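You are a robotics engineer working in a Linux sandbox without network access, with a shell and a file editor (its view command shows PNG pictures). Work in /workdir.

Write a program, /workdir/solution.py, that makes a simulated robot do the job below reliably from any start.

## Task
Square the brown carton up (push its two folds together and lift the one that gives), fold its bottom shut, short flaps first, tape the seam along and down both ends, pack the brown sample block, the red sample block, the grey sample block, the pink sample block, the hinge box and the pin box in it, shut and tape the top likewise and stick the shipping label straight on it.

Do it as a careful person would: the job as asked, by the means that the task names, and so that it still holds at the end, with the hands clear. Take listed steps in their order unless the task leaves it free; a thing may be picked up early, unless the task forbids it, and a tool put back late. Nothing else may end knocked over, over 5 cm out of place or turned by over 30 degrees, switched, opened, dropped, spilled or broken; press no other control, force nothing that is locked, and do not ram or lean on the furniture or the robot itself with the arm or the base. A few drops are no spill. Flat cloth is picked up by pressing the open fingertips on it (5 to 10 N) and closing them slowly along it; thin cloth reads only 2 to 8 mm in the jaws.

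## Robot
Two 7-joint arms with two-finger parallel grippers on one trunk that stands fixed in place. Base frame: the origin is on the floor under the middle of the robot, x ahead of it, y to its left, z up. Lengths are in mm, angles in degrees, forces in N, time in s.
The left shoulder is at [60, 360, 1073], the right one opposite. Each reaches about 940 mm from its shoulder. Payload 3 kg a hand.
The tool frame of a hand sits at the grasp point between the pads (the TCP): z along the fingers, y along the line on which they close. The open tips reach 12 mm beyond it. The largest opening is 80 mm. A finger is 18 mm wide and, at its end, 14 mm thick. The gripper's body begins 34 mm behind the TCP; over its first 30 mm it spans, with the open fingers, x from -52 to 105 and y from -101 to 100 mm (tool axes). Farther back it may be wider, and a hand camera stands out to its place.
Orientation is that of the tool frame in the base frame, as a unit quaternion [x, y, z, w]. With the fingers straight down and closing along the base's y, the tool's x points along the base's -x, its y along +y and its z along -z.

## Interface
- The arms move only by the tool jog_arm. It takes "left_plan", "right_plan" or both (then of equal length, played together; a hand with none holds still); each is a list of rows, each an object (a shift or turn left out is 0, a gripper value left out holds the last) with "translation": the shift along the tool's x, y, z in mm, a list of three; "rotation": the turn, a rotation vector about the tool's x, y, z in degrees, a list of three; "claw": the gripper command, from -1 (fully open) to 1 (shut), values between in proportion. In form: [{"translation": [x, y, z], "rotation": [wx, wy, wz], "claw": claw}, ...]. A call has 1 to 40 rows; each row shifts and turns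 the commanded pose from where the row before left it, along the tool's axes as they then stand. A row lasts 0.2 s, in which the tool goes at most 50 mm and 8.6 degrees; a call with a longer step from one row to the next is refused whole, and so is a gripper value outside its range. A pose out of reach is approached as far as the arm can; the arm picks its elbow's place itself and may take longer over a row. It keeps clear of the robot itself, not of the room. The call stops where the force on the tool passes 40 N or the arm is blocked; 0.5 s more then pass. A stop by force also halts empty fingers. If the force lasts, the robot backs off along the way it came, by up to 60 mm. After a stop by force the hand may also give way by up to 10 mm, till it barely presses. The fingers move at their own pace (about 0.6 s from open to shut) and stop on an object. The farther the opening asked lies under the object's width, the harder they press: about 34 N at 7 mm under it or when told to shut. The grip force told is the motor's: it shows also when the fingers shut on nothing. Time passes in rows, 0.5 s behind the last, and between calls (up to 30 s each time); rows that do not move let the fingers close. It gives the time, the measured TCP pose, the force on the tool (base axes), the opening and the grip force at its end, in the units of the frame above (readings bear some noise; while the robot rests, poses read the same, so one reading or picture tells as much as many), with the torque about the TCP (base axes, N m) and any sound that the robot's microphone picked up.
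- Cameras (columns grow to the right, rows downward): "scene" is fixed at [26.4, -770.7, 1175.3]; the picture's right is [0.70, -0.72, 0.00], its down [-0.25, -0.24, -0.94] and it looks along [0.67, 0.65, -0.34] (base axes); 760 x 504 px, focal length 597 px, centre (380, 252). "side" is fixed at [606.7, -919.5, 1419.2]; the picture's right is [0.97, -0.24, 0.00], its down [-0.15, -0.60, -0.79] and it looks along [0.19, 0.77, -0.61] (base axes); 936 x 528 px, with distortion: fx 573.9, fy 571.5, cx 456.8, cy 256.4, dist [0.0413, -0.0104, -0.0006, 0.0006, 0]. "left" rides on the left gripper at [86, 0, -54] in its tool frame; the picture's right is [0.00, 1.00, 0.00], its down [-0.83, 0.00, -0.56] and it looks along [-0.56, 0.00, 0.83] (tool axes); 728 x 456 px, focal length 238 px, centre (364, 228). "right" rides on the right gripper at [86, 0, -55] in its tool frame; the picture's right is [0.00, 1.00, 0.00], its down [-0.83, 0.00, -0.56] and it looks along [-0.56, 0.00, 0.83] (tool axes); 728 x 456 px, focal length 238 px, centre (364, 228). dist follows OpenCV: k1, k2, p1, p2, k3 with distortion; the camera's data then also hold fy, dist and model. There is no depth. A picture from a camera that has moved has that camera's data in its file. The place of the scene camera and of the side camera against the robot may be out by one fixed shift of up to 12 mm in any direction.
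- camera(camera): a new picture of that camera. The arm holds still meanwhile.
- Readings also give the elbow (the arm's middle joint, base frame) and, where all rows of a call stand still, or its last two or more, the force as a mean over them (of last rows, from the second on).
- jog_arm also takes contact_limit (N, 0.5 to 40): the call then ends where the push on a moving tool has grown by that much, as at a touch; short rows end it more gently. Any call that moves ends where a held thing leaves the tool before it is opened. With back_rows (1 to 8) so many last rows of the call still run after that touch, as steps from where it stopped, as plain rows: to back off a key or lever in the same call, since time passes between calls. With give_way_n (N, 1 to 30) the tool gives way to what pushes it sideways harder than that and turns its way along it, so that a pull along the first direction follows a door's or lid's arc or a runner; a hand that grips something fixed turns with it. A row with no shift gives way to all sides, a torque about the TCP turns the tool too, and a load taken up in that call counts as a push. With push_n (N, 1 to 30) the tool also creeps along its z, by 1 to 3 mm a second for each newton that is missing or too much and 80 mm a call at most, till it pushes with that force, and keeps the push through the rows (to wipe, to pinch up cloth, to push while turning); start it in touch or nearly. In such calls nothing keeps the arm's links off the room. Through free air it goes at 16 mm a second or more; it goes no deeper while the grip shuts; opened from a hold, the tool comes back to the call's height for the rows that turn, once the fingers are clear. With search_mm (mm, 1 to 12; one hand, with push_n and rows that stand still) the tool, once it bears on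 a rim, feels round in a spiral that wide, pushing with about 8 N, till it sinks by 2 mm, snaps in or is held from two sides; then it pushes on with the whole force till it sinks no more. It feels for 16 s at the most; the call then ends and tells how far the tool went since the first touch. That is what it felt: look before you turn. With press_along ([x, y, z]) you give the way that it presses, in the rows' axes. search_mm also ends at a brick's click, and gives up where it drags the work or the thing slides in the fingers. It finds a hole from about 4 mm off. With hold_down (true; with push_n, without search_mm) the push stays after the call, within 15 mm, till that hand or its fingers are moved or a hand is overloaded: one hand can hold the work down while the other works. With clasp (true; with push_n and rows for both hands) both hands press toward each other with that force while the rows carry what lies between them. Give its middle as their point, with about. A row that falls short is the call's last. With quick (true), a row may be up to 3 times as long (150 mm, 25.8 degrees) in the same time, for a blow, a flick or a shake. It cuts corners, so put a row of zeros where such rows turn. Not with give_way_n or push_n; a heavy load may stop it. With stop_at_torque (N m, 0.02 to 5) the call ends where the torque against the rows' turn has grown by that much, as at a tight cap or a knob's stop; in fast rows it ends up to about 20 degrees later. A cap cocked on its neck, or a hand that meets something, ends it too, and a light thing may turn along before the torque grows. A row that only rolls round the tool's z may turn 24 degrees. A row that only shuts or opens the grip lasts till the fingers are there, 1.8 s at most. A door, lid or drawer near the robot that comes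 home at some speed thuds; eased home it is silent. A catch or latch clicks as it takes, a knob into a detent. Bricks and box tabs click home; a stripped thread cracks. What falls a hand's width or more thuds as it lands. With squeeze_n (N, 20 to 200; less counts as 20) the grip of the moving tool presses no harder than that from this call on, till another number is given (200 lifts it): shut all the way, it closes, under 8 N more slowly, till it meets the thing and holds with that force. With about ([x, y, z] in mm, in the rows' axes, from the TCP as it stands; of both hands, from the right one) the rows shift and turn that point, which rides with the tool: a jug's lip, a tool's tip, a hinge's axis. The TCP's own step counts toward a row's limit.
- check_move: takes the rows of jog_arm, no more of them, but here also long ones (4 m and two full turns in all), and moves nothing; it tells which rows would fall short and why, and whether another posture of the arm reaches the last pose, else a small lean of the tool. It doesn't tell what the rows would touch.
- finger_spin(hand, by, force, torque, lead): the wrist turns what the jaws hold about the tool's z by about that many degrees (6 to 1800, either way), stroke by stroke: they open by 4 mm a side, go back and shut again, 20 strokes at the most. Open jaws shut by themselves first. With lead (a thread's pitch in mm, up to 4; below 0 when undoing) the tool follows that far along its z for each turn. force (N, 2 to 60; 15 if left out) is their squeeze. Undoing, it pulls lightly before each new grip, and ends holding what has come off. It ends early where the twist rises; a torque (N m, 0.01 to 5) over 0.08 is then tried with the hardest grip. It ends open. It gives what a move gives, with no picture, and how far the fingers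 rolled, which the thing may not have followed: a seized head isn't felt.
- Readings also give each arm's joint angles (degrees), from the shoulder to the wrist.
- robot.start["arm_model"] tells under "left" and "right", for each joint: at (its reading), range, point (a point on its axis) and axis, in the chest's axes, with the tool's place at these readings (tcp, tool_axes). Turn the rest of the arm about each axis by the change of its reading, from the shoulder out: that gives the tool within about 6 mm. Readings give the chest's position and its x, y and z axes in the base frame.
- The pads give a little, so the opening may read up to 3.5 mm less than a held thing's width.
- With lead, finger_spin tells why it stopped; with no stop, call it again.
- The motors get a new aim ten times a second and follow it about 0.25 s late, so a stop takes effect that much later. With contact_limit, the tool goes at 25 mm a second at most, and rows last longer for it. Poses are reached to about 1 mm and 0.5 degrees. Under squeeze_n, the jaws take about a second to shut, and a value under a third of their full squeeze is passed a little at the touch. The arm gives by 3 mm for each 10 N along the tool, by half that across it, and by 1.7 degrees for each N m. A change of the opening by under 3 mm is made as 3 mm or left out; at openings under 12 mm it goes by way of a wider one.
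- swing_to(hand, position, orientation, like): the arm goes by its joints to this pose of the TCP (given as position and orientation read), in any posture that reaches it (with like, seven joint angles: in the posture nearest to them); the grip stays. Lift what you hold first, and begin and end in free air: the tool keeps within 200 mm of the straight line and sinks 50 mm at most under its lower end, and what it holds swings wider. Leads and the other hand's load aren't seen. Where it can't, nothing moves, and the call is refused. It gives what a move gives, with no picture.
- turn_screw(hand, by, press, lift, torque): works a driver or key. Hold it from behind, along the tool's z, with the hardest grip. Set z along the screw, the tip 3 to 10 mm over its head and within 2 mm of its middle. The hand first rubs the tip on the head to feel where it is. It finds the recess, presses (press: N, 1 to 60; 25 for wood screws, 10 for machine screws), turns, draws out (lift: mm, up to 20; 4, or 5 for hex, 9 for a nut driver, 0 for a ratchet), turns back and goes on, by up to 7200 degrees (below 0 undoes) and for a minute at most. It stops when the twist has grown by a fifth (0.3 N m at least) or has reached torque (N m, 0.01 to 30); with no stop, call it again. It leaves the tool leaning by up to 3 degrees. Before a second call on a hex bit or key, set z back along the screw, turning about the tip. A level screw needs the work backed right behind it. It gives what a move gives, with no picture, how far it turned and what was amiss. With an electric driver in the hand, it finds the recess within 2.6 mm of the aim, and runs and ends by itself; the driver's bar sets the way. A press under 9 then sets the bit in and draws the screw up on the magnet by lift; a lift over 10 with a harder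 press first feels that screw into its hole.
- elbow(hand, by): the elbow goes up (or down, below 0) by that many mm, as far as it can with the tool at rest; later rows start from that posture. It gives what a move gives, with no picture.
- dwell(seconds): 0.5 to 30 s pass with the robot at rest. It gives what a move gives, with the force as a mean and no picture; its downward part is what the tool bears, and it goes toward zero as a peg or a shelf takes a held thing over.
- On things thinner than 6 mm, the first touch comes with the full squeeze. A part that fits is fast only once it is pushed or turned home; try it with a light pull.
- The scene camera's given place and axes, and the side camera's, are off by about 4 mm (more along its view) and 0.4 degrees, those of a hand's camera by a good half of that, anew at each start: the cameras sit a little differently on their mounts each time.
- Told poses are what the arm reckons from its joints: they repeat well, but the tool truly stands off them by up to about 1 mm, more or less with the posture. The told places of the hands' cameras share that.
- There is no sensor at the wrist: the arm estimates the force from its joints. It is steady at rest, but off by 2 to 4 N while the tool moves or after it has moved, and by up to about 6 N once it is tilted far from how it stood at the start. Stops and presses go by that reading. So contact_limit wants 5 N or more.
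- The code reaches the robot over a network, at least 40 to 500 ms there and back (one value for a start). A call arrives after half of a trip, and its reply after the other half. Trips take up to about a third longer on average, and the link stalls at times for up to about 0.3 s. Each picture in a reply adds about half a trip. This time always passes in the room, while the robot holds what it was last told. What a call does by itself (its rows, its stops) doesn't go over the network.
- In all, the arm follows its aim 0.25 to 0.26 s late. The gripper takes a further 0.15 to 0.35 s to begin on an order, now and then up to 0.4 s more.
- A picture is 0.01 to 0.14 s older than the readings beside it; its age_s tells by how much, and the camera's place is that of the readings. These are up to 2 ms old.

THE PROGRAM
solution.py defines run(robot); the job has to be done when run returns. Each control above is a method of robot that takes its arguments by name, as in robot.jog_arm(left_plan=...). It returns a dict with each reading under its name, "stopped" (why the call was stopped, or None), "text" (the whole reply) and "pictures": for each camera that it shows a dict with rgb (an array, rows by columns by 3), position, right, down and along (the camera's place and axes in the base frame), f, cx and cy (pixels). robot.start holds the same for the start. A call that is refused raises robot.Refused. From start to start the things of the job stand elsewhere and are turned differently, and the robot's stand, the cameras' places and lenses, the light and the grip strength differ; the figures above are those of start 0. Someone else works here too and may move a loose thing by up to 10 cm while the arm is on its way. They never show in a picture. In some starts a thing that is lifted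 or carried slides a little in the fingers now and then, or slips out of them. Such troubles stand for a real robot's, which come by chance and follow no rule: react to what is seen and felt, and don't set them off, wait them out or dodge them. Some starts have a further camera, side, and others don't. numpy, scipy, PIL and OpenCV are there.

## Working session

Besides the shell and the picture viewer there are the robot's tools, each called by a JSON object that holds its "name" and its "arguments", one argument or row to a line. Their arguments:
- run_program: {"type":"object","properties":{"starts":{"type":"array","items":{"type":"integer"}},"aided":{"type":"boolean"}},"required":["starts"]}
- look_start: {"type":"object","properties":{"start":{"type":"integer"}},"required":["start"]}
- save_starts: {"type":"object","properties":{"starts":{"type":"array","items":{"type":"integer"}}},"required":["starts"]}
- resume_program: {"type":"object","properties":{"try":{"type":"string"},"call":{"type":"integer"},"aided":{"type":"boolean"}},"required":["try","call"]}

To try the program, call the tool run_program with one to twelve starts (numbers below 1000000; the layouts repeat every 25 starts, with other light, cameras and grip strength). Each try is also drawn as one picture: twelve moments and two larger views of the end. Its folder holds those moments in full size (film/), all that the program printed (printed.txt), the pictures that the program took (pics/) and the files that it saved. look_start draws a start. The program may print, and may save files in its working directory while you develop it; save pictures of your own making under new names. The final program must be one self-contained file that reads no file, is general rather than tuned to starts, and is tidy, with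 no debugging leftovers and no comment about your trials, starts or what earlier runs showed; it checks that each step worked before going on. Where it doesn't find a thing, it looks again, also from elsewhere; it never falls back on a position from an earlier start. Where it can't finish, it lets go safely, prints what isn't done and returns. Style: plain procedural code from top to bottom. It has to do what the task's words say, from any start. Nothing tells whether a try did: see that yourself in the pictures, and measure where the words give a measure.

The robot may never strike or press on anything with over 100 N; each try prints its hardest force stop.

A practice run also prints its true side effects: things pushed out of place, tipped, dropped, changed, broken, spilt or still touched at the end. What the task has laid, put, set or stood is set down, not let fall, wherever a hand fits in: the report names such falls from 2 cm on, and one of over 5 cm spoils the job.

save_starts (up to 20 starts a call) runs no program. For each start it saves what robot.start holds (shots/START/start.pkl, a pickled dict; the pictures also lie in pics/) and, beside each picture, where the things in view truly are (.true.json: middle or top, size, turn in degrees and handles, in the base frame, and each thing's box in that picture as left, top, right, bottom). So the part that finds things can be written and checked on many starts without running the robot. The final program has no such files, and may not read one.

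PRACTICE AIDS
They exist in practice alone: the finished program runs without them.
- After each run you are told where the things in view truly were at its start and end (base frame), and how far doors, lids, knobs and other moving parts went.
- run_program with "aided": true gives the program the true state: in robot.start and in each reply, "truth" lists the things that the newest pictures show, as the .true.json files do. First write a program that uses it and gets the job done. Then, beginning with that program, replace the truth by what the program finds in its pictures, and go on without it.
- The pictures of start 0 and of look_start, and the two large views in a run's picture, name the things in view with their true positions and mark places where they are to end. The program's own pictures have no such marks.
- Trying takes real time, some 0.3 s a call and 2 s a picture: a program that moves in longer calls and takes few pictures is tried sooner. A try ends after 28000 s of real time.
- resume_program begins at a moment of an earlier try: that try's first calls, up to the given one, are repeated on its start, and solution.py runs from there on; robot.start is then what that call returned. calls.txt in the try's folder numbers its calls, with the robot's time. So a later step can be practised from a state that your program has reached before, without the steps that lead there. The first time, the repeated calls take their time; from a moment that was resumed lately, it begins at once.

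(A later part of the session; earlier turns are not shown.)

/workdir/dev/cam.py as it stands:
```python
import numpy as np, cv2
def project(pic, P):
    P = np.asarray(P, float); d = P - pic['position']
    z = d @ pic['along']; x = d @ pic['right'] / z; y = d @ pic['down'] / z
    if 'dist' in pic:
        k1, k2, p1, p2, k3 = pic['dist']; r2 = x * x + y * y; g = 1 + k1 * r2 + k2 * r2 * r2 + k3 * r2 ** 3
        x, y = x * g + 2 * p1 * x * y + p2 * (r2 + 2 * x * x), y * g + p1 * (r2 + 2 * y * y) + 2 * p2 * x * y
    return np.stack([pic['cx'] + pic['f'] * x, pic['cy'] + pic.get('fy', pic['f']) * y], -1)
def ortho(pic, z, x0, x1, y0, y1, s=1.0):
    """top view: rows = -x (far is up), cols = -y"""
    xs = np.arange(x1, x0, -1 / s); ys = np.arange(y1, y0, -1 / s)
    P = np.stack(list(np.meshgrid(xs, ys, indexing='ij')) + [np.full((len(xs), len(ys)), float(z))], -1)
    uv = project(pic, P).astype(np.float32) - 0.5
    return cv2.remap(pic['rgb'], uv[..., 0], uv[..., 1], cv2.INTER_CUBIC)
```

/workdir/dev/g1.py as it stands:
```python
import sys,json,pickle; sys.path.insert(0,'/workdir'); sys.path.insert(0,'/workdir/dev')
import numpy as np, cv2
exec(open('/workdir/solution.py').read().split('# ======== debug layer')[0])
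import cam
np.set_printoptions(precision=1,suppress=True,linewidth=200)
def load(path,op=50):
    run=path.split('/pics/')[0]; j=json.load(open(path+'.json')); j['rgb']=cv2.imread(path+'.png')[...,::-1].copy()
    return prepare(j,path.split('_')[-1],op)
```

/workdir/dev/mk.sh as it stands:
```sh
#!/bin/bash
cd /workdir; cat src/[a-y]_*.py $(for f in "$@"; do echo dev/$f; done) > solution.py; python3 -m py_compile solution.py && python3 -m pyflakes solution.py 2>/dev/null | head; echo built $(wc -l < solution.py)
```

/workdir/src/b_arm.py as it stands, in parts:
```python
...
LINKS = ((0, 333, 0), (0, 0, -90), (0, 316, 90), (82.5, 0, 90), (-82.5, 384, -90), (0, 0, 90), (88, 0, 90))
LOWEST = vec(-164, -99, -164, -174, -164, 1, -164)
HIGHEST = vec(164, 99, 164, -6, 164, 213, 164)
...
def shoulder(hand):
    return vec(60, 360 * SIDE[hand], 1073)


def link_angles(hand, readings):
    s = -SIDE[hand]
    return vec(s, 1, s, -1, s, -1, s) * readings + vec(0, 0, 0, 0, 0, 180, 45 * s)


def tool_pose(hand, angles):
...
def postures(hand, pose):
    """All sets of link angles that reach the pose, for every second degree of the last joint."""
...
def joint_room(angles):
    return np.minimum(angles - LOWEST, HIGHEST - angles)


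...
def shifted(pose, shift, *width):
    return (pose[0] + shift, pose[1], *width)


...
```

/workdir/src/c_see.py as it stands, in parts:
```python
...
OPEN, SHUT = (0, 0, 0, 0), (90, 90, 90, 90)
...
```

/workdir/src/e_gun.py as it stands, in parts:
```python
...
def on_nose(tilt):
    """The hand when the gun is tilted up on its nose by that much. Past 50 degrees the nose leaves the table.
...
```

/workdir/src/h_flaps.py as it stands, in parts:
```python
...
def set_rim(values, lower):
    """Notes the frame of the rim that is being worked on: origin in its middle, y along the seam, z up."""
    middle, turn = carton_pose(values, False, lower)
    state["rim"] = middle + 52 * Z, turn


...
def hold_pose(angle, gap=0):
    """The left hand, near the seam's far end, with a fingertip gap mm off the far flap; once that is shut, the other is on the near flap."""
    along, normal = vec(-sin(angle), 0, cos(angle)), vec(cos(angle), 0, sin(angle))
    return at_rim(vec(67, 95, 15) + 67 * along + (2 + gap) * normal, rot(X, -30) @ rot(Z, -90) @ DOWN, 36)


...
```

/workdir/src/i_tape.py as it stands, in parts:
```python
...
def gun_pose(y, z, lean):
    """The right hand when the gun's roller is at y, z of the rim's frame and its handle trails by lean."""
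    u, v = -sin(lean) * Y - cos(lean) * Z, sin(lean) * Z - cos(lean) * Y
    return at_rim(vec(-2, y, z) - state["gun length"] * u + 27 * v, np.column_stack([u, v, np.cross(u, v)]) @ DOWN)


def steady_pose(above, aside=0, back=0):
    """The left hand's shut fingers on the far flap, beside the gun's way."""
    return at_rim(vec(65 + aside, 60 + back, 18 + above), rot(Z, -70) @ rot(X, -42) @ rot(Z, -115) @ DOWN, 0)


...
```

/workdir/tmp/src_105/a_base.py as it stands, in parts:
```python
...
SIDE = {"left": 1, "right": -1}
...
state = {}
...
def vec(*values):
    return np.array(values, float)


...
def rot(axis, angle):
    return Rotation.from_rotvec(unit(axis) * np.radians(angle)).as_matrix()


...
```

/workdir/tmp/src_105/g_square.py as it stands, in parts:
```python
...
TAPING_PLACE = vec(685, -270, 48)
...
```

```bash
cd /workdir
bash dev/mk.sh >/dev/null; cat > dev/tp.py <<'E'
exec(open('/workdir/dev/g1.py').read())
def readings(hand,q):
    k=-SIDE[hand]; return (q - vec(0,0,0,0,0,180,45*k))*vec(k,1,k,-1,k,-1,k)
def frames(hand,angles):
    position, turn = shoulder(hand) - 333 * Z, np.eye(3); P=[]
    for (offset, length, twist), angle in zip(LINKS, angles):
        position = position + offset * turn[:, 0]; turn = turn @ rot(X, twist) @ rot(Z, angle); position = position + length * turn[:, 2]; P.append((position,turn))
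    return P
def jac(hand,q):
    P=frames(hand,q); tcp=P[-1][0]+207*P[-1][1][:,2]
    return np.array([np.r_[np.cross(R[:,2],tcp-p),R[:,2]*300] for p,R in P]).T
def follow(hand,q,poses,start,mid=0.0):
    out=[]; a=start
    for b in poses:
        n=int(max(np.linalg.norm(b[0]-a[0])/10,np.degrees(Rotation.from_matrix(a[1].T@b[1]).magnitude())/3))+1
        spin=Rotation.from_matrix(a[1].T@b[1]).as_rotvec(); worst=99
        for k in range(1,n+1):
            p=a[0]+(b[0]-a[0])*k/n; R=a[1]@Rotation.from_rotvec(spin*k/n).as_matrix()
            for it in range(3):
                p0,R0=tool_pose(hand,q); e=np.r_[p-p0,Rotation.from_matrix(R@R0.T).as_rotvec()*300]; J=jac(hand,q)
                Ji=J.T@np.linalg.inv(J@J.T+25*np.eye(6))
                push=np.radians(np.maximum(0,15-(q-LOWEST))-np.maximum(0,15-(HIGHEST-q)))*0.3
                q=np.clip(q+np.degrees(Ji@e+(np.eye(7)-Ji@J)@push),LOWEST,HIGHEST)
            worst=min(worst,joint_room(q).min())
        out.append((q.copy(),worst,np.linalg.norm(tool_pose(hand,q)[0]-b[0]))); a=b
    return out
def body(hand,q):
    P=frames(hand,q); tcp,R=tool_pose(hand,q); pts=[]
    chain=[P[0][0],P[2][0],P[3][0],P[3][0]+P[3][1]@vec(-82.5,82.5,0),P[4][0],P[6][0],P[6][0]+107*P[6][1][:,2]]
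    for a,b in zip(chain,chain[1:]): pts+=[(x,58) for x in np.linspace(a,b,8)]
    pts+=[(tcp+R@vec(0,y,-68),36) for y in (-66,-33,0,33,66)]+[(tcp+R@vec(86,0,-54),22),(tcp,15)]
    return np.array([p for p,_ in pts]),np.array([r for _,r in pts])
def gap(ql,qr):
    a,ra=body('left',ql); b,rb=body('right',qr)
    return (np.linalg.norm(a[:,None]-b[None],axis=2)-ra[:,None]-rb[None]).min()
def nearest(hand,pose,like):
    f=postures(hand,pose)
    if not len(f): return None
    return f[(((f-like)**2).sum(1)+6*(np.maximum(0,30-joint_room(f))**2).sum(1)).argmin()]
STEPS_=[(-95,73,-2),(-95,13,-2),(-150,35,-25),(-147,-55,-38),(-132,-2,-38),(-118,20,-2),(-10,12,-2),(121,12,-2),(135,16,35),(143,6,56),(143,-12,72),(134,-38,72),(130,-43,38),(172,-41,38),(172,60,20),(-60,90,0)]
def trial(place,lower,show=False):
    state['gun length']=175; set_rim(vec(*place,90),lower)
    q=nearest('right',on_nose(90),link_angles('right',vec(-48,35,14,110,100,80,40)))
    out=follow('right',q,[gun_pose(*s) for s in STEPS_],on_nose(90))
    qh=nearest('left',hold_pose(90),link_angles('left',vec(42,40,4,91,-14,20,16)))
    if qh is None: return 'hold unreachable'
    lo=follow('left',qh,[hold_pose(90,30),shifted(hold_pose(90,50),state['rim'][1]@(90*X)),steady_pose(30,30),steady_pose(0)],hold_pose(90))
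    qs=lo[-1][0]
    if show:
        for s,(q,w,e) in zip(STEPS_,out): print(s,readings('right',q).round(),round(w),round(e),round(gap(qh if s[0]<0 else qs,q)))
        print('left',readings('left',qh).round(),readings('left',qs).round())
    R=state['rim'][1]; o=state['rim'][0]+R@vec(0,-150,0)
    land=[round(np.linalg.norm((o+R@vec(x,y,0)-shoulder('right'))[:2])) for x,y in ((114,-171),(41,-290),(-12,-366),(-101,-388))]
    return f"room {min(w for _,w,_ in out):.0f} err {max(e for *_,e in out):.0f} | left room {min(w for _,w,_ in lo):.0f} err {max(e for *_,e in lo):.0f} | gap hold {min(gap(qh,q) for q,_,_ in out[:7]):.0f} steady {min(gap(qs,q) for q,_,_ in out[6:13]):.0f} | wall2 {readings('right',out[11][0]).round()} land {land}"
if __name__=='__main__':
    print(trial((685,-270,48),OPEN,True))
    for place in ((685,-270,48),(675,-290,40),(668,-300,35),(660,-270,30),(660,-310,30),(660,-340,30),(655,-350,25)):
        for lower in (OPEN,SHUT): print(place,lower[0],trial(place,lower))
E
python dev/tp.py; grep " steady_carton\| hold_flaps" runs/105_start201/trace.txt | sed -e 's/ F\[[^]]*\]//g; s/ T\[[^]]*\]//g; s/; the comm.*//' | cut -c1-110 | sed -n '5,5p;10,12p'
```

```text
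(-95, 73, -2) [-56.  24.  53. 105.  95.  50.  54.] 61 0 168
(-95, 13, -2) [-55.  30.  52. 106.  96.  49.  47.] 66 0 141
(-150, 35, -25) [-44.  46.  42.  79.  79.  51.  84.] 35 0 263
(-147, -55, -38) [-40.  61.  38.  70.  76.  53.  92.] 27 0 256
(-132, -2, -38) [-42.  53.  40.  76.  78.  52.  93.] 26 0 260
(-118, 20, -2) [-54.  32.  51. 102.  92.  49.  50.] 29 0 164
(-10, 12, -2) [-62.  18.  59. 121. 108.  52.  40.] 53 0 70
(121, 12, -2) [-62. -14.  64. 141. 130.  68.  44.] 33 0 87
(135, 16, 35) [-45. -40.  64. 156. 150.  71.  16.] 14 0 109
(143, 6, 56) [-38. -39.  71. 161. 162.  69. -12.] 2 0 121
(143, -12, 72) [-40. -20.  75. 161. 164.  71. -48.] 0 6 149
(134, -38, 72) [-53.  -0.  81. 160. 159.  71. -65.] 0 0 137
(130, -43, 38) [-39. -16.  58. 156. 149.  68. -10.] 5 0 96
(172, -41, 38) [-32. -22.  58. 159. 156.  67.  -8.] 8 0 122
(172, 60, 20) [-25. -31.  42. 151. 140.  58.  29.] 9 0 122
(-60, 90, 0) [-39.  11.  33. 112. 105.  57.  53.] 24 0 141
left [ 40.  40.   6.  90. -13.  21.  13.] [  10.   71.   53.   50.   -9.   62. -104.]
room 0 err 6 | left room 28 err 0 | gap hold 70 steady 87 | wall2 [-53.  -0.  81. 160. 159.  71. -65.] land [941, 995, 1035, 1018]
(685, -270, 48) 0 room 0 err 6 | left room 28 err 0 | gap hold 70 steady 87 | wall2 [-53.  -0.  81. 160. 159.  71. -65.] land [941, 995, 1035, 1018]
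(685, -270, 48) 90 room 0 err 16 | left room 17 err 0 | gap hold 70 steady 87 | wall2 [-110.  -23.  142.  157.  164.   89.  -57.] land [941, 995, 1035, 1018]
(675, -290, 40) 0 room 0 err 28 | left room 0 err 417 | gap hold 70 steady -49 | wall2 [-39.   6.  69. 157. 164.  68. -74.] land [914, 960, 995, 973]
(675, -290, 40) 90 room 0 err 0 | left room 0 err 147 | gap hold 70 steady 86 | wall2 [ -38.   41.   56.  152.  155.   72. -100.] land [914, 960, 995, 973]
(668, -300, 35) 0 room 0 err 44 | left room 0 err 59 | gap hold 70 steady 60 | wall2 [-46.  16.  75. 154. 164.  67. -85.] land [896, 936, 968, 942]
(668, -300, 35) 90 room 0 err 16 | left room 0 err 110 | gap hold 70 steady 57 | wall2 [ -42.   51.   60.  149.  157.   71. -110.] land [896, 936, 968, 942]
(660, -270, 30) 0 room 0 err 40 | left room 0 err 755 | gap hold 70 steady 267 | wall2 [-44. -99. 104. 141. 164.  37.  21.] land [869, 897, 922, 890]
(660, -270, 30) 90 room 0 err 33 | left room 0 err 268 | gap hold 70 steady 73 | wall2 [ -46.   78.   65.  143.  156.   69. -136.] land [869, 897, 922, 890]
(660, -310, 30) 0 room 0 err 66 | left room 0 err 1048 | gap hold 70 steady 280 | wall2 [-79. -11. 116. 154. 164.  67. -65.] land [876, 910, 938, 910]
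(660, -310, 30) 90 room 0 err 30 | left room 0 err 256 | gap hold 70 steady 144 | wall2 [ -47.   64.   63.  147.  157.   71. -123.] land [876, 910, 938, 910]
(660, -340, 30) 0 room 0 err 52 | left room 0 err 571 | gap hold 70 steady 211 | wall2 [-49.  16.  77. 155. 164.  68. -86.] land [882, 921, 952, 926]
(660, -340, 30) 90 room 0 err 28 | left room 0 err 1232 | gap hold 70 steady 472 | wall2 [ -47.   54.   61.  150.  158.   72. -114.] land [882, 921, 952, 926]
(655, -350, 25) 0 room 0 err 71 | left room 0 err 796 | gap hold 70 steady 289 | wall2 [-56. -55. 101. 152. 164.  55. -26.] land [866, 898, 926, 897]
(655, -350, 25) 90 room 0 err 38 | left room 0 err 563 | gap hold 70 steady 127 | wall2 [ -52.   68.   63.  147.  157.   72. -127.] land [866, 898, 926, 897]
172 318.6 hold_flaps_shut [752, -356, 1046] o0.0 q[-28, 21, 28, 103, 19, 42, -65]  
417 789.6 hold_flaps_shut [638, -180, 981] o36.0 q[30, 38, 15, 90, -18, 25, 12] | [686, -371, 973] o0.0 q[-35,
419 793.6 hold_flaps_shut [632, -188, 912] o36.1 q[33, 44, 11, 90, -21, 18, 15] | [693, -364, 905] o0.0 q[-33,
420 796.7 hold_flaps_shut [720, -336, 859] o0.0 q[-26, 34, 28, 116, 22, 16, -72]  
```

```bash
cd /workdir && ls && wc -l solution.py src/*
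```

```text
__pycache__
dev
pics
runs
shots
solution.py
src
start0
tmp
  1937 solution.py
    76 src/a_base.py
   255 src/b_arm.py
   347 src/c_see.py
    97 src/d_survey.py
   220 src/e_gun.py
   237 src/f_items.py
   134 src/g_square.py
    87 src/h_flaps.py
   185 src/i_tape.py
    66 src/j_turn.py
    48 src/k_pack.py
   111 src/l_label.py
    74 src/m_run.py
  3874 total
```

```bash
cd /workdir && cat src/e_gun.py
```

```text
# ---------------------------------------------------------------- the tape gun

GUN_PARK = vec(630, -760, 0, ON_PLATE)
GUN_GRIP = vec(62, 0, 31)


def gun_grip(values):
    """The grip on the gun that lies at values: from above, on the handle, close to the roll."""
    turn = rot(Z, values[2])
    return vec(*values[:2], TABLE) + turn @ (vec(15, 0, 38) if values[3] == ON_ROLL else GUN_GRIP), turn @ DOWN


def handle_width():
    """How wide the gun's handle shows in the hand's camera, which changes if the gun swings or slides in the fingers."""
    return (colour_mask(look("right"), "red")[5:40, 230:500] > 0.5).sum(1).mean()


def gun_sits_well():
    return 17 < opening("right") < 24 and abs(handle_width() - state["handle"]) < 0.13 * state["handle"]


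def on_nose(tilt):
    """The hand when the gun is tilted up on its nose by that much. Past 50 degrees the nose leaves the table.

    A gun that is held level in the air swings down or slips out, so the table bears it till it nearly hangs.
    """
    height = 30 * cos(tilt) + 185 * sin(tilt) + 1.25 * max(0, tilt - 50) + max(0, 2 - tilt)
    return vec(660, 0.45 * tilt - 620, TABLE + height), rot(Z, -90 - 0.47 * tilt) @ rot(Y, tilt) @ DOWN


def carry_gun(*way):
    if way and opening("right") > 10:
        move(right=list(way), speed=90, turn=22, until_lost=True)


def turning_to(pose):
    """Waypoints that turn the upright right hand to pose, the way round that its wrist can go."""
    return [(pose[0], tool(-Z, turn[:, 0])) for _, turn in glide("right", pose)]


def slide_gun(pose):
    """Slides the held gun over the table; a wide turn is made where there is room for it."""
    if np.trace(aim("right")[1].T @ pose[1]) < 1 + 2 * cos(40):
        carry_gun((on_nose(0)[0], aim("right")[1]))
        carry_gun(*turning_to((on_nose(0)[0], pose[1])))
    carry_gun(pose)


def handle_grips(values, kinds=((-42, 0), (-42, -14), (-42, 20), (-42, 40), (30, 0))):
    """Grips of some kinds (how far along the gun's handle, the hand's lean), with the hand either way round."""
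    position, turn = vec(*values[:2], TABLE), rot(Z, values[2])
    return [(position + turn @ vec(along, 0, 28), turn @ rot(Z, spin) @ rot(Y, lean) @ DOWN) for along, lean in kinds for spin in (0, 180)]


def ease(*holds):
    """How easily the right hand takes these poses: over 20 is good, under 12 is out of reach or too near the carton."""
    return min(25, *(leeway("right", hold) - depth_in_carton(hold) for hold in holds))


def gun_roll(values):
    return vec(*values[:2], TABLE) + rot(Z, values[2]) @ (128 * X)


def close_on_gun(hold, widest=24):
    """Comes down on the handle and grips it. Tells whether that worked, and else rises again."""
    travel(right=shifted(hold, 80 * Z, 50))
    move(right=shifted(hold, 35 * Z))
    if not move(right=hold, contact_limit=15):
        grip("right", 0, squeeze_n=200)
        if 17 < opening("right") < widest:
            return True
    let_gun_go(None)
    return False


def let_gun_go(values):
    """Opens the hand and rises. The gun is then expected at values, unless it had slipped out before."""
    state["gun"], state["right", "load"] = values if opening("right") > 10 else None, None
    grip("right", 50)
    rise("right", TABLE + 150)


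def drag_gun(roll):
    """Presses the shut fingers on the roll of a gun that can't be gripped as it lies, and draws it into the open."""
    outward = unit((roll - shoulder("right")) * (1, 1, 0))
    distance = (roll - shoulder("right")) @ outward
    lean, reach, lowest = (20, 845, 25) if distance < 870 else (45, min(distance - 20, 897), 50)
    roll = roll - outward * max(0, distance - reach)
    turns = [tool(outward * sin(lean) - Z * cos(lean), rot(Z, spin) @ -outward) for spin in (0, 45, -45, 90, -90, 135)]
    turn = max(turns, key=lambda turn: ease((roll + 50 * Z, turn)))
    state["gun"] = None
    travel(right=raised("right", (roll, turn, 0), TABLE + 240))
    if move(right=[(roll + 130 * Z, turn), (roll + lowest * Z, turn)], contact_limit=8):
        pressed = shifted(aim("right"), -3 * Z)
        way = vec(620, -690, TABLE) - roll
        length = np.linalg.norm(way)
        move(right=[pressed, shifted(pressed, min(length, 130) * unit(way) if length > 60 else 70 * Y)], contact_limit=25, speed=25)
    rise("right", TABLE + 240)


def search_gun():
    """Looks for the gun from high up, and takes the carton aside if that may hide it or be in the arm's way.

    The gun is dragged if it is too far, lies in no known way, or has stayed put since the last search.
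    """
    rise("right", 1030)
    pics = []
    for x, y in ((640, -680), (740, -520), (660, -420)):
        travel(right=(vec(x, y, 1050), rot(Y, 15) @ DOWN, 50))
        pics.append(look("right"))
    values, quality = max(map(see_gun, pics), key=lambda seen: seen[1])
    roll = gun_roll(values) if quality > 0.5 else see_roll(pics, carton_as_seen())
    if state["shape"] and not carton_is_at(PACKING_PLACE) and (roll is None or roll[1] > state["carton"][1] - 290):
        carry_between_hands(PACKING_PLACE, state["shape"][1])
        find_carton(state["carton"], *state["shape"])
    elif roll is not None:
        moved, state["roll"] = np.linalg.norm(roll - state.get("roll", 0)) > 15, roll
        if moved and quality > 0.5 and max(map(ease, handle_grips(values))) > 20:
            state["gun"] = values
        else:
            drag_gun(roll)


def find_gun():
    """Looks at the gun from close above. If it is not where it was expected, searches for it."""
    for _ in range(10):
        if state["gun"] is None:
            search_gun()
            continue
        x, y = state["gun"][:2]
        travel(right=(vec(min(x + 30, 60 + np.sqrt(max(750 ** 2 - (y + 360) ** 2, 0))), y, TABLE + 180), DOWN, 50))
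        values, quality = see_gun(look("right"))
        state["gun"] = values if quality > 0.5 else None
        if quality > 0.5 and np.linalg.norm(values[:2] - (x, y)) < 25:
            return values
    raise Trouble("the tape gun was not found")


def draw_gun_near(values):
    """Slides and turns a gun that the arm can't take as it lies toward where it can."""
    goal = values + vec(*35 * unit(vec(640, -640) - values[:2]), np.clip(np.clip(values[2], -45, 45) - values[2], -40, 40), 0)
    start, end = max(zip(handle_grips(values), handle_grips(goal)), key=lambda holds: ease(*holds))
    if ease(start, end) < 12:
        drag_gun(gun_roll(values))
    elif close_on_gun(start, 40):
        carry_gun(shifted(end, Z))
        let_gun_go(goal)


def turn_gun_over(values, hold):
    """Lets a gun that lies on its back swing down from the fingers, and lays it down toward its other side."""
    turn = rot(Z, 180 - values[2]) @ hold[1]
    if close_on_gun(hold):
        move(right=[shifted(hold, 150 * Z), (vec(620, -680, 1075), hold[1])], speed=100)
        way = [(vec(900 - 320 * sin(angle), -680, TABLE + 31 + 300 * cos(angle)), rot(Y, 0.6 * angle - 54) @ turn) for angle in range(15, 91, 5)]
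        travel(right=(vec(620, -680, 1075), turn))
        move(right=[shifted(way[0], 15 * Z), *way], speed=80, turn=25)
        let_gun_go(vec(622, -680, 0, ON_PLATE))


def tip_gun_over(hold):
    """Leans a gun that stands on its roll toward its plate, and lets it sink onto that side."""
    leaning = (vec(635, -620, TABLE + 75), rot(X, 45) @ DOWN)
    if close_on_gun(hold, 40):
        carry_gun(shifted(hold, 35 * Z), (leaning[0], hold[1]))
        carry_gun(*turning_to((leaning[0], DOWN)), leaning)
        grip("right", 70)
        move(right=shifted(aim("right"), 60 * Z - 60 * aim("right")[1][:, 2]))
        state["gun"] = None


def take_gun():
    """Grips the gun on the table; if it lies badly, sets that right first."""
    for _ in range(12):
        values = find_gun()
        hold = max(handle_grips(values, [(-42, 0)]), key=ease) if values[3] == ON_BACK else gun_grip(values)
        if ease(hold) < 20:
            draw_gun_near(values)
        elif values[3] == ON_ROLL:
            tip_gun_over(hold)
        elif values[3] == ON_BACK:
            turn_gun_over(values, hold)
        elif close_on_gun(hold):
            state.setdefault("gun's place", values)
            state["handle"], state["right", "load"] = handle_width(), values
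            return
    raise Trouble("the tape gun could not be gripped")


def put_gun(values):
    """Lays the gun down if it is off the table, slides it to values and lets go."""
    height = aim("right")[0][2]
    way = [pose for pose in map(on_nose, range(90, -1, -10)) if pose[0][2] < height - 5]
    if height > on_nose(90)[0][2] + 5:
        way.insert(0, shifted(way[0], (height - way[0][0][2]) * Z))
    carry_gun(*way)
    slide_gun(shifted(gun_grip(values), Z))
    let_gun_go(values)


def move_gun(goal, lies_well):
    for _ in range(4):
        values = find_gun()
        if lies_well(values) and values[3] == ON_PLATE:
            return
        take_gun()
        put_gun(goal)
    raise Trouble("the tape gun could not be laid in its place")


def park_gun():
    """Lays the gun out of the carton's way."""
    move_gun(GUN_PARK, lambda values: values[1] < GUN_PARK[1] + 30)


def put_gun_back():
    place = state["gun's place"]
    move_gun(place, lambda values: np.linalg.norm(values[:2] - place[:2]) < 25 and abs(values[2] - place[2]) < 12)
```

```bash
cd /workdir && cat src/i_tape.py src/m_run.py
```

```text
# ---------------------------------------------------------------- taping

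END, TOP = 136.5, 13.0
GUN_LENGTH = 175.0


def gun_pose(y, z, lean):
    """The right hand when the gun's roller is at y, z of the rim's frame and its handle trails by lean."""
    u, v = -sin(lean) * Y - cos(lean) * Z, sin(lean) * Z - cos(lean) * Y
    return at_rim(vec(-2, y, z) - state["gun length"] * u + 27 * v, np.column_stack([u, v, np.cross(u, v)]) @ DOWN)


def steady_pose(above, aside=0, back=0):
    """The left hand's shut fingers on the far flap, beside the gun's way."""
    return at_rim(vec(65 + aside, 60 + back, 18 + above), rot(Z, -70) @ rot(X, -42) @ rot(Z, -115) @ DOWN, 0)


def roll(*steps, speed=30):
    """Leads the roller through steps (y, z, lean) and gives what was heard meanwhile."""
    state["heard"], state["roller"] = "", steps[-1]
    move(right=[gun_pose(*step) for step in steps], speed=speed, turn=18)
    if not 17 < opening("right") < 25:
        raise Trouble("the gun has slipped in the fingers")
    return state["heard"]


def feel_gun_length():
    """Feels with the roller for the carton's top, which tells how far it stands out of the hand. Tells whether that is as it should be."""
    state["roller"] = (-95, TOP, -2)
    touch = shifted(gun_pose(*state["roller"]), -45 * state["rim"][1][:, 0])
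    carry_gun((vec(*aim("right")[0][:2], touch[0][2] + 60), touch[1]), shifted(touch, 60 * Z), shifted(touch, 30 * Z))
    if not gun_sits_well() or not move(right=shifted(touch, -12 * Z), contact_limit=6, speed=15):
        return False
    state["gun length"] += aim("right")[0][2] - touch[0][2]
    move(right=shifted(aim("right"), 20 * Z), speed=30)
    return abs(state["gun length"] - GUN_LENGTH) < 15


def bring_gun():
    """Fetches the gun; if it shifts in the fingers on the way, lays it down and takes it anew."""
    for _ in range(5):
        state["gun length"] = GUN_LENGTH
        take_gun()
        slide_gun(on_nose(0))
        carry_gun(*map(on_nose, range(10, 91, 10)))
        if gun_sits_well() and feel_gun_length():
            return
        lift_gun_off()
        put_gun(GUN_PARK)
        if state["gun"] is None:
            raise Trouble("the gun has slipped out of the fingers")
    raise Trouble("the gun keeps shifting in the fingers")


def take_bearings():
    """Lets the right hand rest in free air, and notes the force that it then feels and its opening."""
    settle("right")
    state["free"] = vec(*state["now"]["right_ft_force"]), opening("right")


def presses_hard(inward, pry):
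    """Whether the gun is pushed back hard, or pries the jaws open by more than pry."""
    force, width = state["free"]
    return (force - state["now"]["right_ft_force"]) @ state["rim"][1] @ vec(0, *inward) > 7 or opening("right") > width + pry


def press_on(stretches, inward, most, pry=0.4, **options):
    """Rolls the tape on, stretch by stretch. Where none is heard to unroll, it goes over that stretch again, further inward.

    Gives how much further that was in the end.
    """
    depth = 0
    for stretch in stretches:
        while "rip" not in roll(*(step + depth * vec(*inward, 0) for step in stretch), **options):
            if depth >= most or presses_hard(inward, pry):
                break
            depth += 2
    return depth


def press_on_top(*ys):
    press_on([[(y, TOP - 1.5, -2) for y in ends] for ends in zip(ys, ys[1:])], (0, -1), 4)


def steady_carton():
    """Takes the left hand from the seam, which the tape now holds, to the far flap, and presses that."""
    move(left=[hold_pose(90, 30), shifted(hold_pose(90, 50), state["rim"][1] @ (90 * X), 0), steady_pose(30, 30)], speed=80)
    move(left=steady_pose(8), speed=80)
    settle("left")
    move(left=steady_pose(-10), speed=30)


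def roll_tape():
    """Rolls the tape up one end wall, along the seam and down the other end wall, and cuts it there.

    The roller goes round the corners in the air, because it would jam on them.
    A weak grip gives way under a steady push with a long lever. So the roller is pressed in anew for each stretch of
    the first wall, and the gun points nearly straight at the second.
    """
    roll((-150, 35, -25), (-155, 0, -38), (-147, -55, -38), speed=70)
    take_bearings()
    press_on([[(-7 - END, z, -38), (4.5 - END, z + 8, -38), (4.5 - END, z + 13, -38)] for z in (-55, -35, -15)], (1, 0), 8, 1.1)
    roll((-END, 8, -36), (-131, 18, -22), (-118, 20, -2))
    take_bearings()
    press_on_top(-118, *range(-110, 0, 20))
    steady_carton()
    press_on_top(*range(-10, 100, 20), 121)
    roll((125, TOP + 3, 5), (135, TOP + 3, 35), (END + 7, 6, 56), (END + 7, -12, 72))
    take_bearings()
    wall = END - press_on([[(END + 1, -12, 72), (END, -14, 72)]], (-1, 0), 10, 1.1)
    wall -= press_on([[(wall - 1, -20, 72), (wall - 1.5, -38, 72)]], (-1, 0), 8, 1.3, speed=12)
    roll((wall + 1, -43, 52))
    for deeper in range(1, 14, 2):
        if "snap" in roll((wall - deeper + 2, -43, 46), (wall - deeper, -43, 38), speed=20) or presses_hard((-1, 0), 2):
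            break


def lift_gun_off():
    """Takes the gun off the carton, wherever its roller is on it."""
    if state["roller"] is not None:
        (y, z, lean), state["roller"] = state["roller"], None
        if abs(y) > 125:
            y = 172 * np.sign(y)
            move(right=gun_pose(y, z + 2, lean), speed=50)
        move(right=[gun_pose(y, 60, np.clip(lean, -30, 20)), gun_pose(np.clip(y, -110, -60), 90, 0)], speed=90, turn=18)


def draw_back():
    """Takes the left hand and the gun off the carton."""
    if opening("left") > 10:
        move(left=[hold_pose(90, 30), shifted(hold_pose(90, 100), state["rim"][1] @ (70 * Y))], speed=80)
    else:
        move(left=steady_pose(30, 30), speed=80)
    move(left=steady_pose(170, 190, 200), speed=120)
    lift_gun_off()


def shows_tape(pic, y, z):
    """Whether the spot y, z of the rim's frame looks more orange than the card beside it."""
    origin, axes = state["rim"]
    spots = project(pic, origin + vec(*((x, y, z) for x in (0, -55, 55))) @ axes.T).astype(np.float32)
    middle, *beside = cv2.remap(cv2.blur(pic["red"] - pic["blue"], (5, 5)), spots[None, :, 0], spots[None, :, 1], cv2.INTER_LINEAR)[0]
    return middle > np.mean(beside) + 0.13


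def tape_is_whole(depths):
    """Whether tape shows all along the seam, and on both end walls at these depths under the rim."""
    origin, axes = state["rim"]
    travel(right=facing("right", origin + axes @ vec(-150, -270, 130), origin - 30 * Z))
    spots = [(y, 0) for y in range(10, 120, 20)] + [(123.5, -depth) for depth in depths]
    pics = {hand: look(hand) for hand in HANDS}
    return all(shows_tape(pics[hand], SIDE[hand] * y, z) for hand in HANDS for y, z in spots)


def lay_tape(lower):
    if state["gun"] is None:
        park_gun()
        find_carton(state["carton"], *state["shape"])
    if not carton_is_at(TAPING_PLACE):
        carry_between_hands(TAPING_PLACE, lower)
        find_carton((*TAPING_PLACE, 90), *state["shape"])
    hold_flaps_shut(lower)
    state["roller"] = None
    try:
        bring_gun()
        roll_tape()
    finally:
        draw_back()
    if "snap" not in state["heard"]:
        raise Trouble("the tape was not cut")
    state["taped", lower], state["passes", lower] = True, state.get(("passes", lower), 0) + 1
    put_gun(GUN_PARK if lower == OPEN else state["gun's place"])


def tape_seam(lower):
    """Tapes the seam that is on top, puts the gun away and checks the tape. After two passes, shorter ends will do."""
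    if not state.get(("taped", lower)):
        lay_tape(lower)
    (park_gun if lower == OPEN else put_gun_back)()
    set_rim(find_carton(state["carton"], SHUT, lower), lower)
    if not tape_is_whole((12, 28, 46) if state["passes", lower] < 3 else (12, 28)):
        state["taped", lower] = False
        raise Trouble("the tape has a gap")


# ---------------------------------------------------------------- the job

def back_off():
    """Puts the gun down, lifts the hands clear and puts back an item that is held."""
    if state["right", "load"] is not None:
        try:
            put_gun(GUN_PARK)
        except Trouble as trouble:
            print(f"putting the gun down: {trouble}")
            let_gun_go(None)
    for hand in (*HANDS, "left"):
        position, turn = aim(hand)
        within_reach = [z for z in range(900, 1081, 20) if leeway(hand, (vec(*position[:2], z), turn)) > 25]
        try:
            if state[hand, "load"] is None and 1 < opening(hand) < 35:
                grip(hand, max(30, opening(hand) + 10))
            rise(hand, max(within_reach, default=0), speed=100)
        except Trouble as trouble:
            print(f"backing off: {trouble}")
    settle(*HANDS)
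    if state["left", "load"] is not None:
        travel(left=shifted(state["left", "load"], 230 * Z))
        set_item_down(state["left", "load"], OVER_FLAPS)


def persist(step, *args):
    """Does a step. If it goes wrong, backs off, looks for the carton again and tries anew."""
    for attempt in range(6):
        try:
            if attempt and state["shape"]:
                find_carton(state["carton"], *state["shape"])
            return step(*args)
        except Trouble as trouble:
            print(f"{step.__name__}: {trouble}")
            back_off()
    raise Trouble("it went wrong six times")


STEPS = (("find the things", survey),
         ("clear the carton's place", clear_carton_area),
         ("lay the tape gun aside", park_gun),
         ("open the carton", open_carton),
         ("stand it on end", stand_carton),
         ("square it up", square_carton),
         ("fold the bottom's short flaps", fold_short_flaps, OPEN),
         ("fold the bottom's long flaps", fold_long_flaps, OPEN),
         ("tape the bottom", tape_seam, OPEN),
         ("turn the carton over", turn_carton_over),
         ("pack it", pack_items),
         ("carry it to the taping place", carry_by_flaps, TAPING_PLACE, SHUT),
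         ("fold the top's short flaps", fold_short_flaps, SHUT),
         ("fold the top's long flaps", fold_long_flaps, SHUT),
         ("tape the top", tape_seam, SHUT),
         ("carry it to the labelling place", carry_to_labelling_place),
         ("take the label", take_label),
         ("lay it on the carton", lay_label),
         ("press it down", press_label),
         ("put the tape gun back", put_gun_back))


def run(robot):
    state.clear()
    state.update(robot=robot, now=dict(robot.start), heard="", shape=None)
    for hand in HANDS:
        state[hand, "aim"], state[hand, "load"] = measured(hand), None
    for k, (_, *step) in enumerate(STEPS):
        try:
            persist(*step)
        except (Trouble, robot.Refused) as trouble:
            print(f"Stopped, because {trouble}. Not done: {', '.join(what for what, *_ in STEPS[k:])}.")
            return
    print("The carton is packed, taped and labelled.")
```

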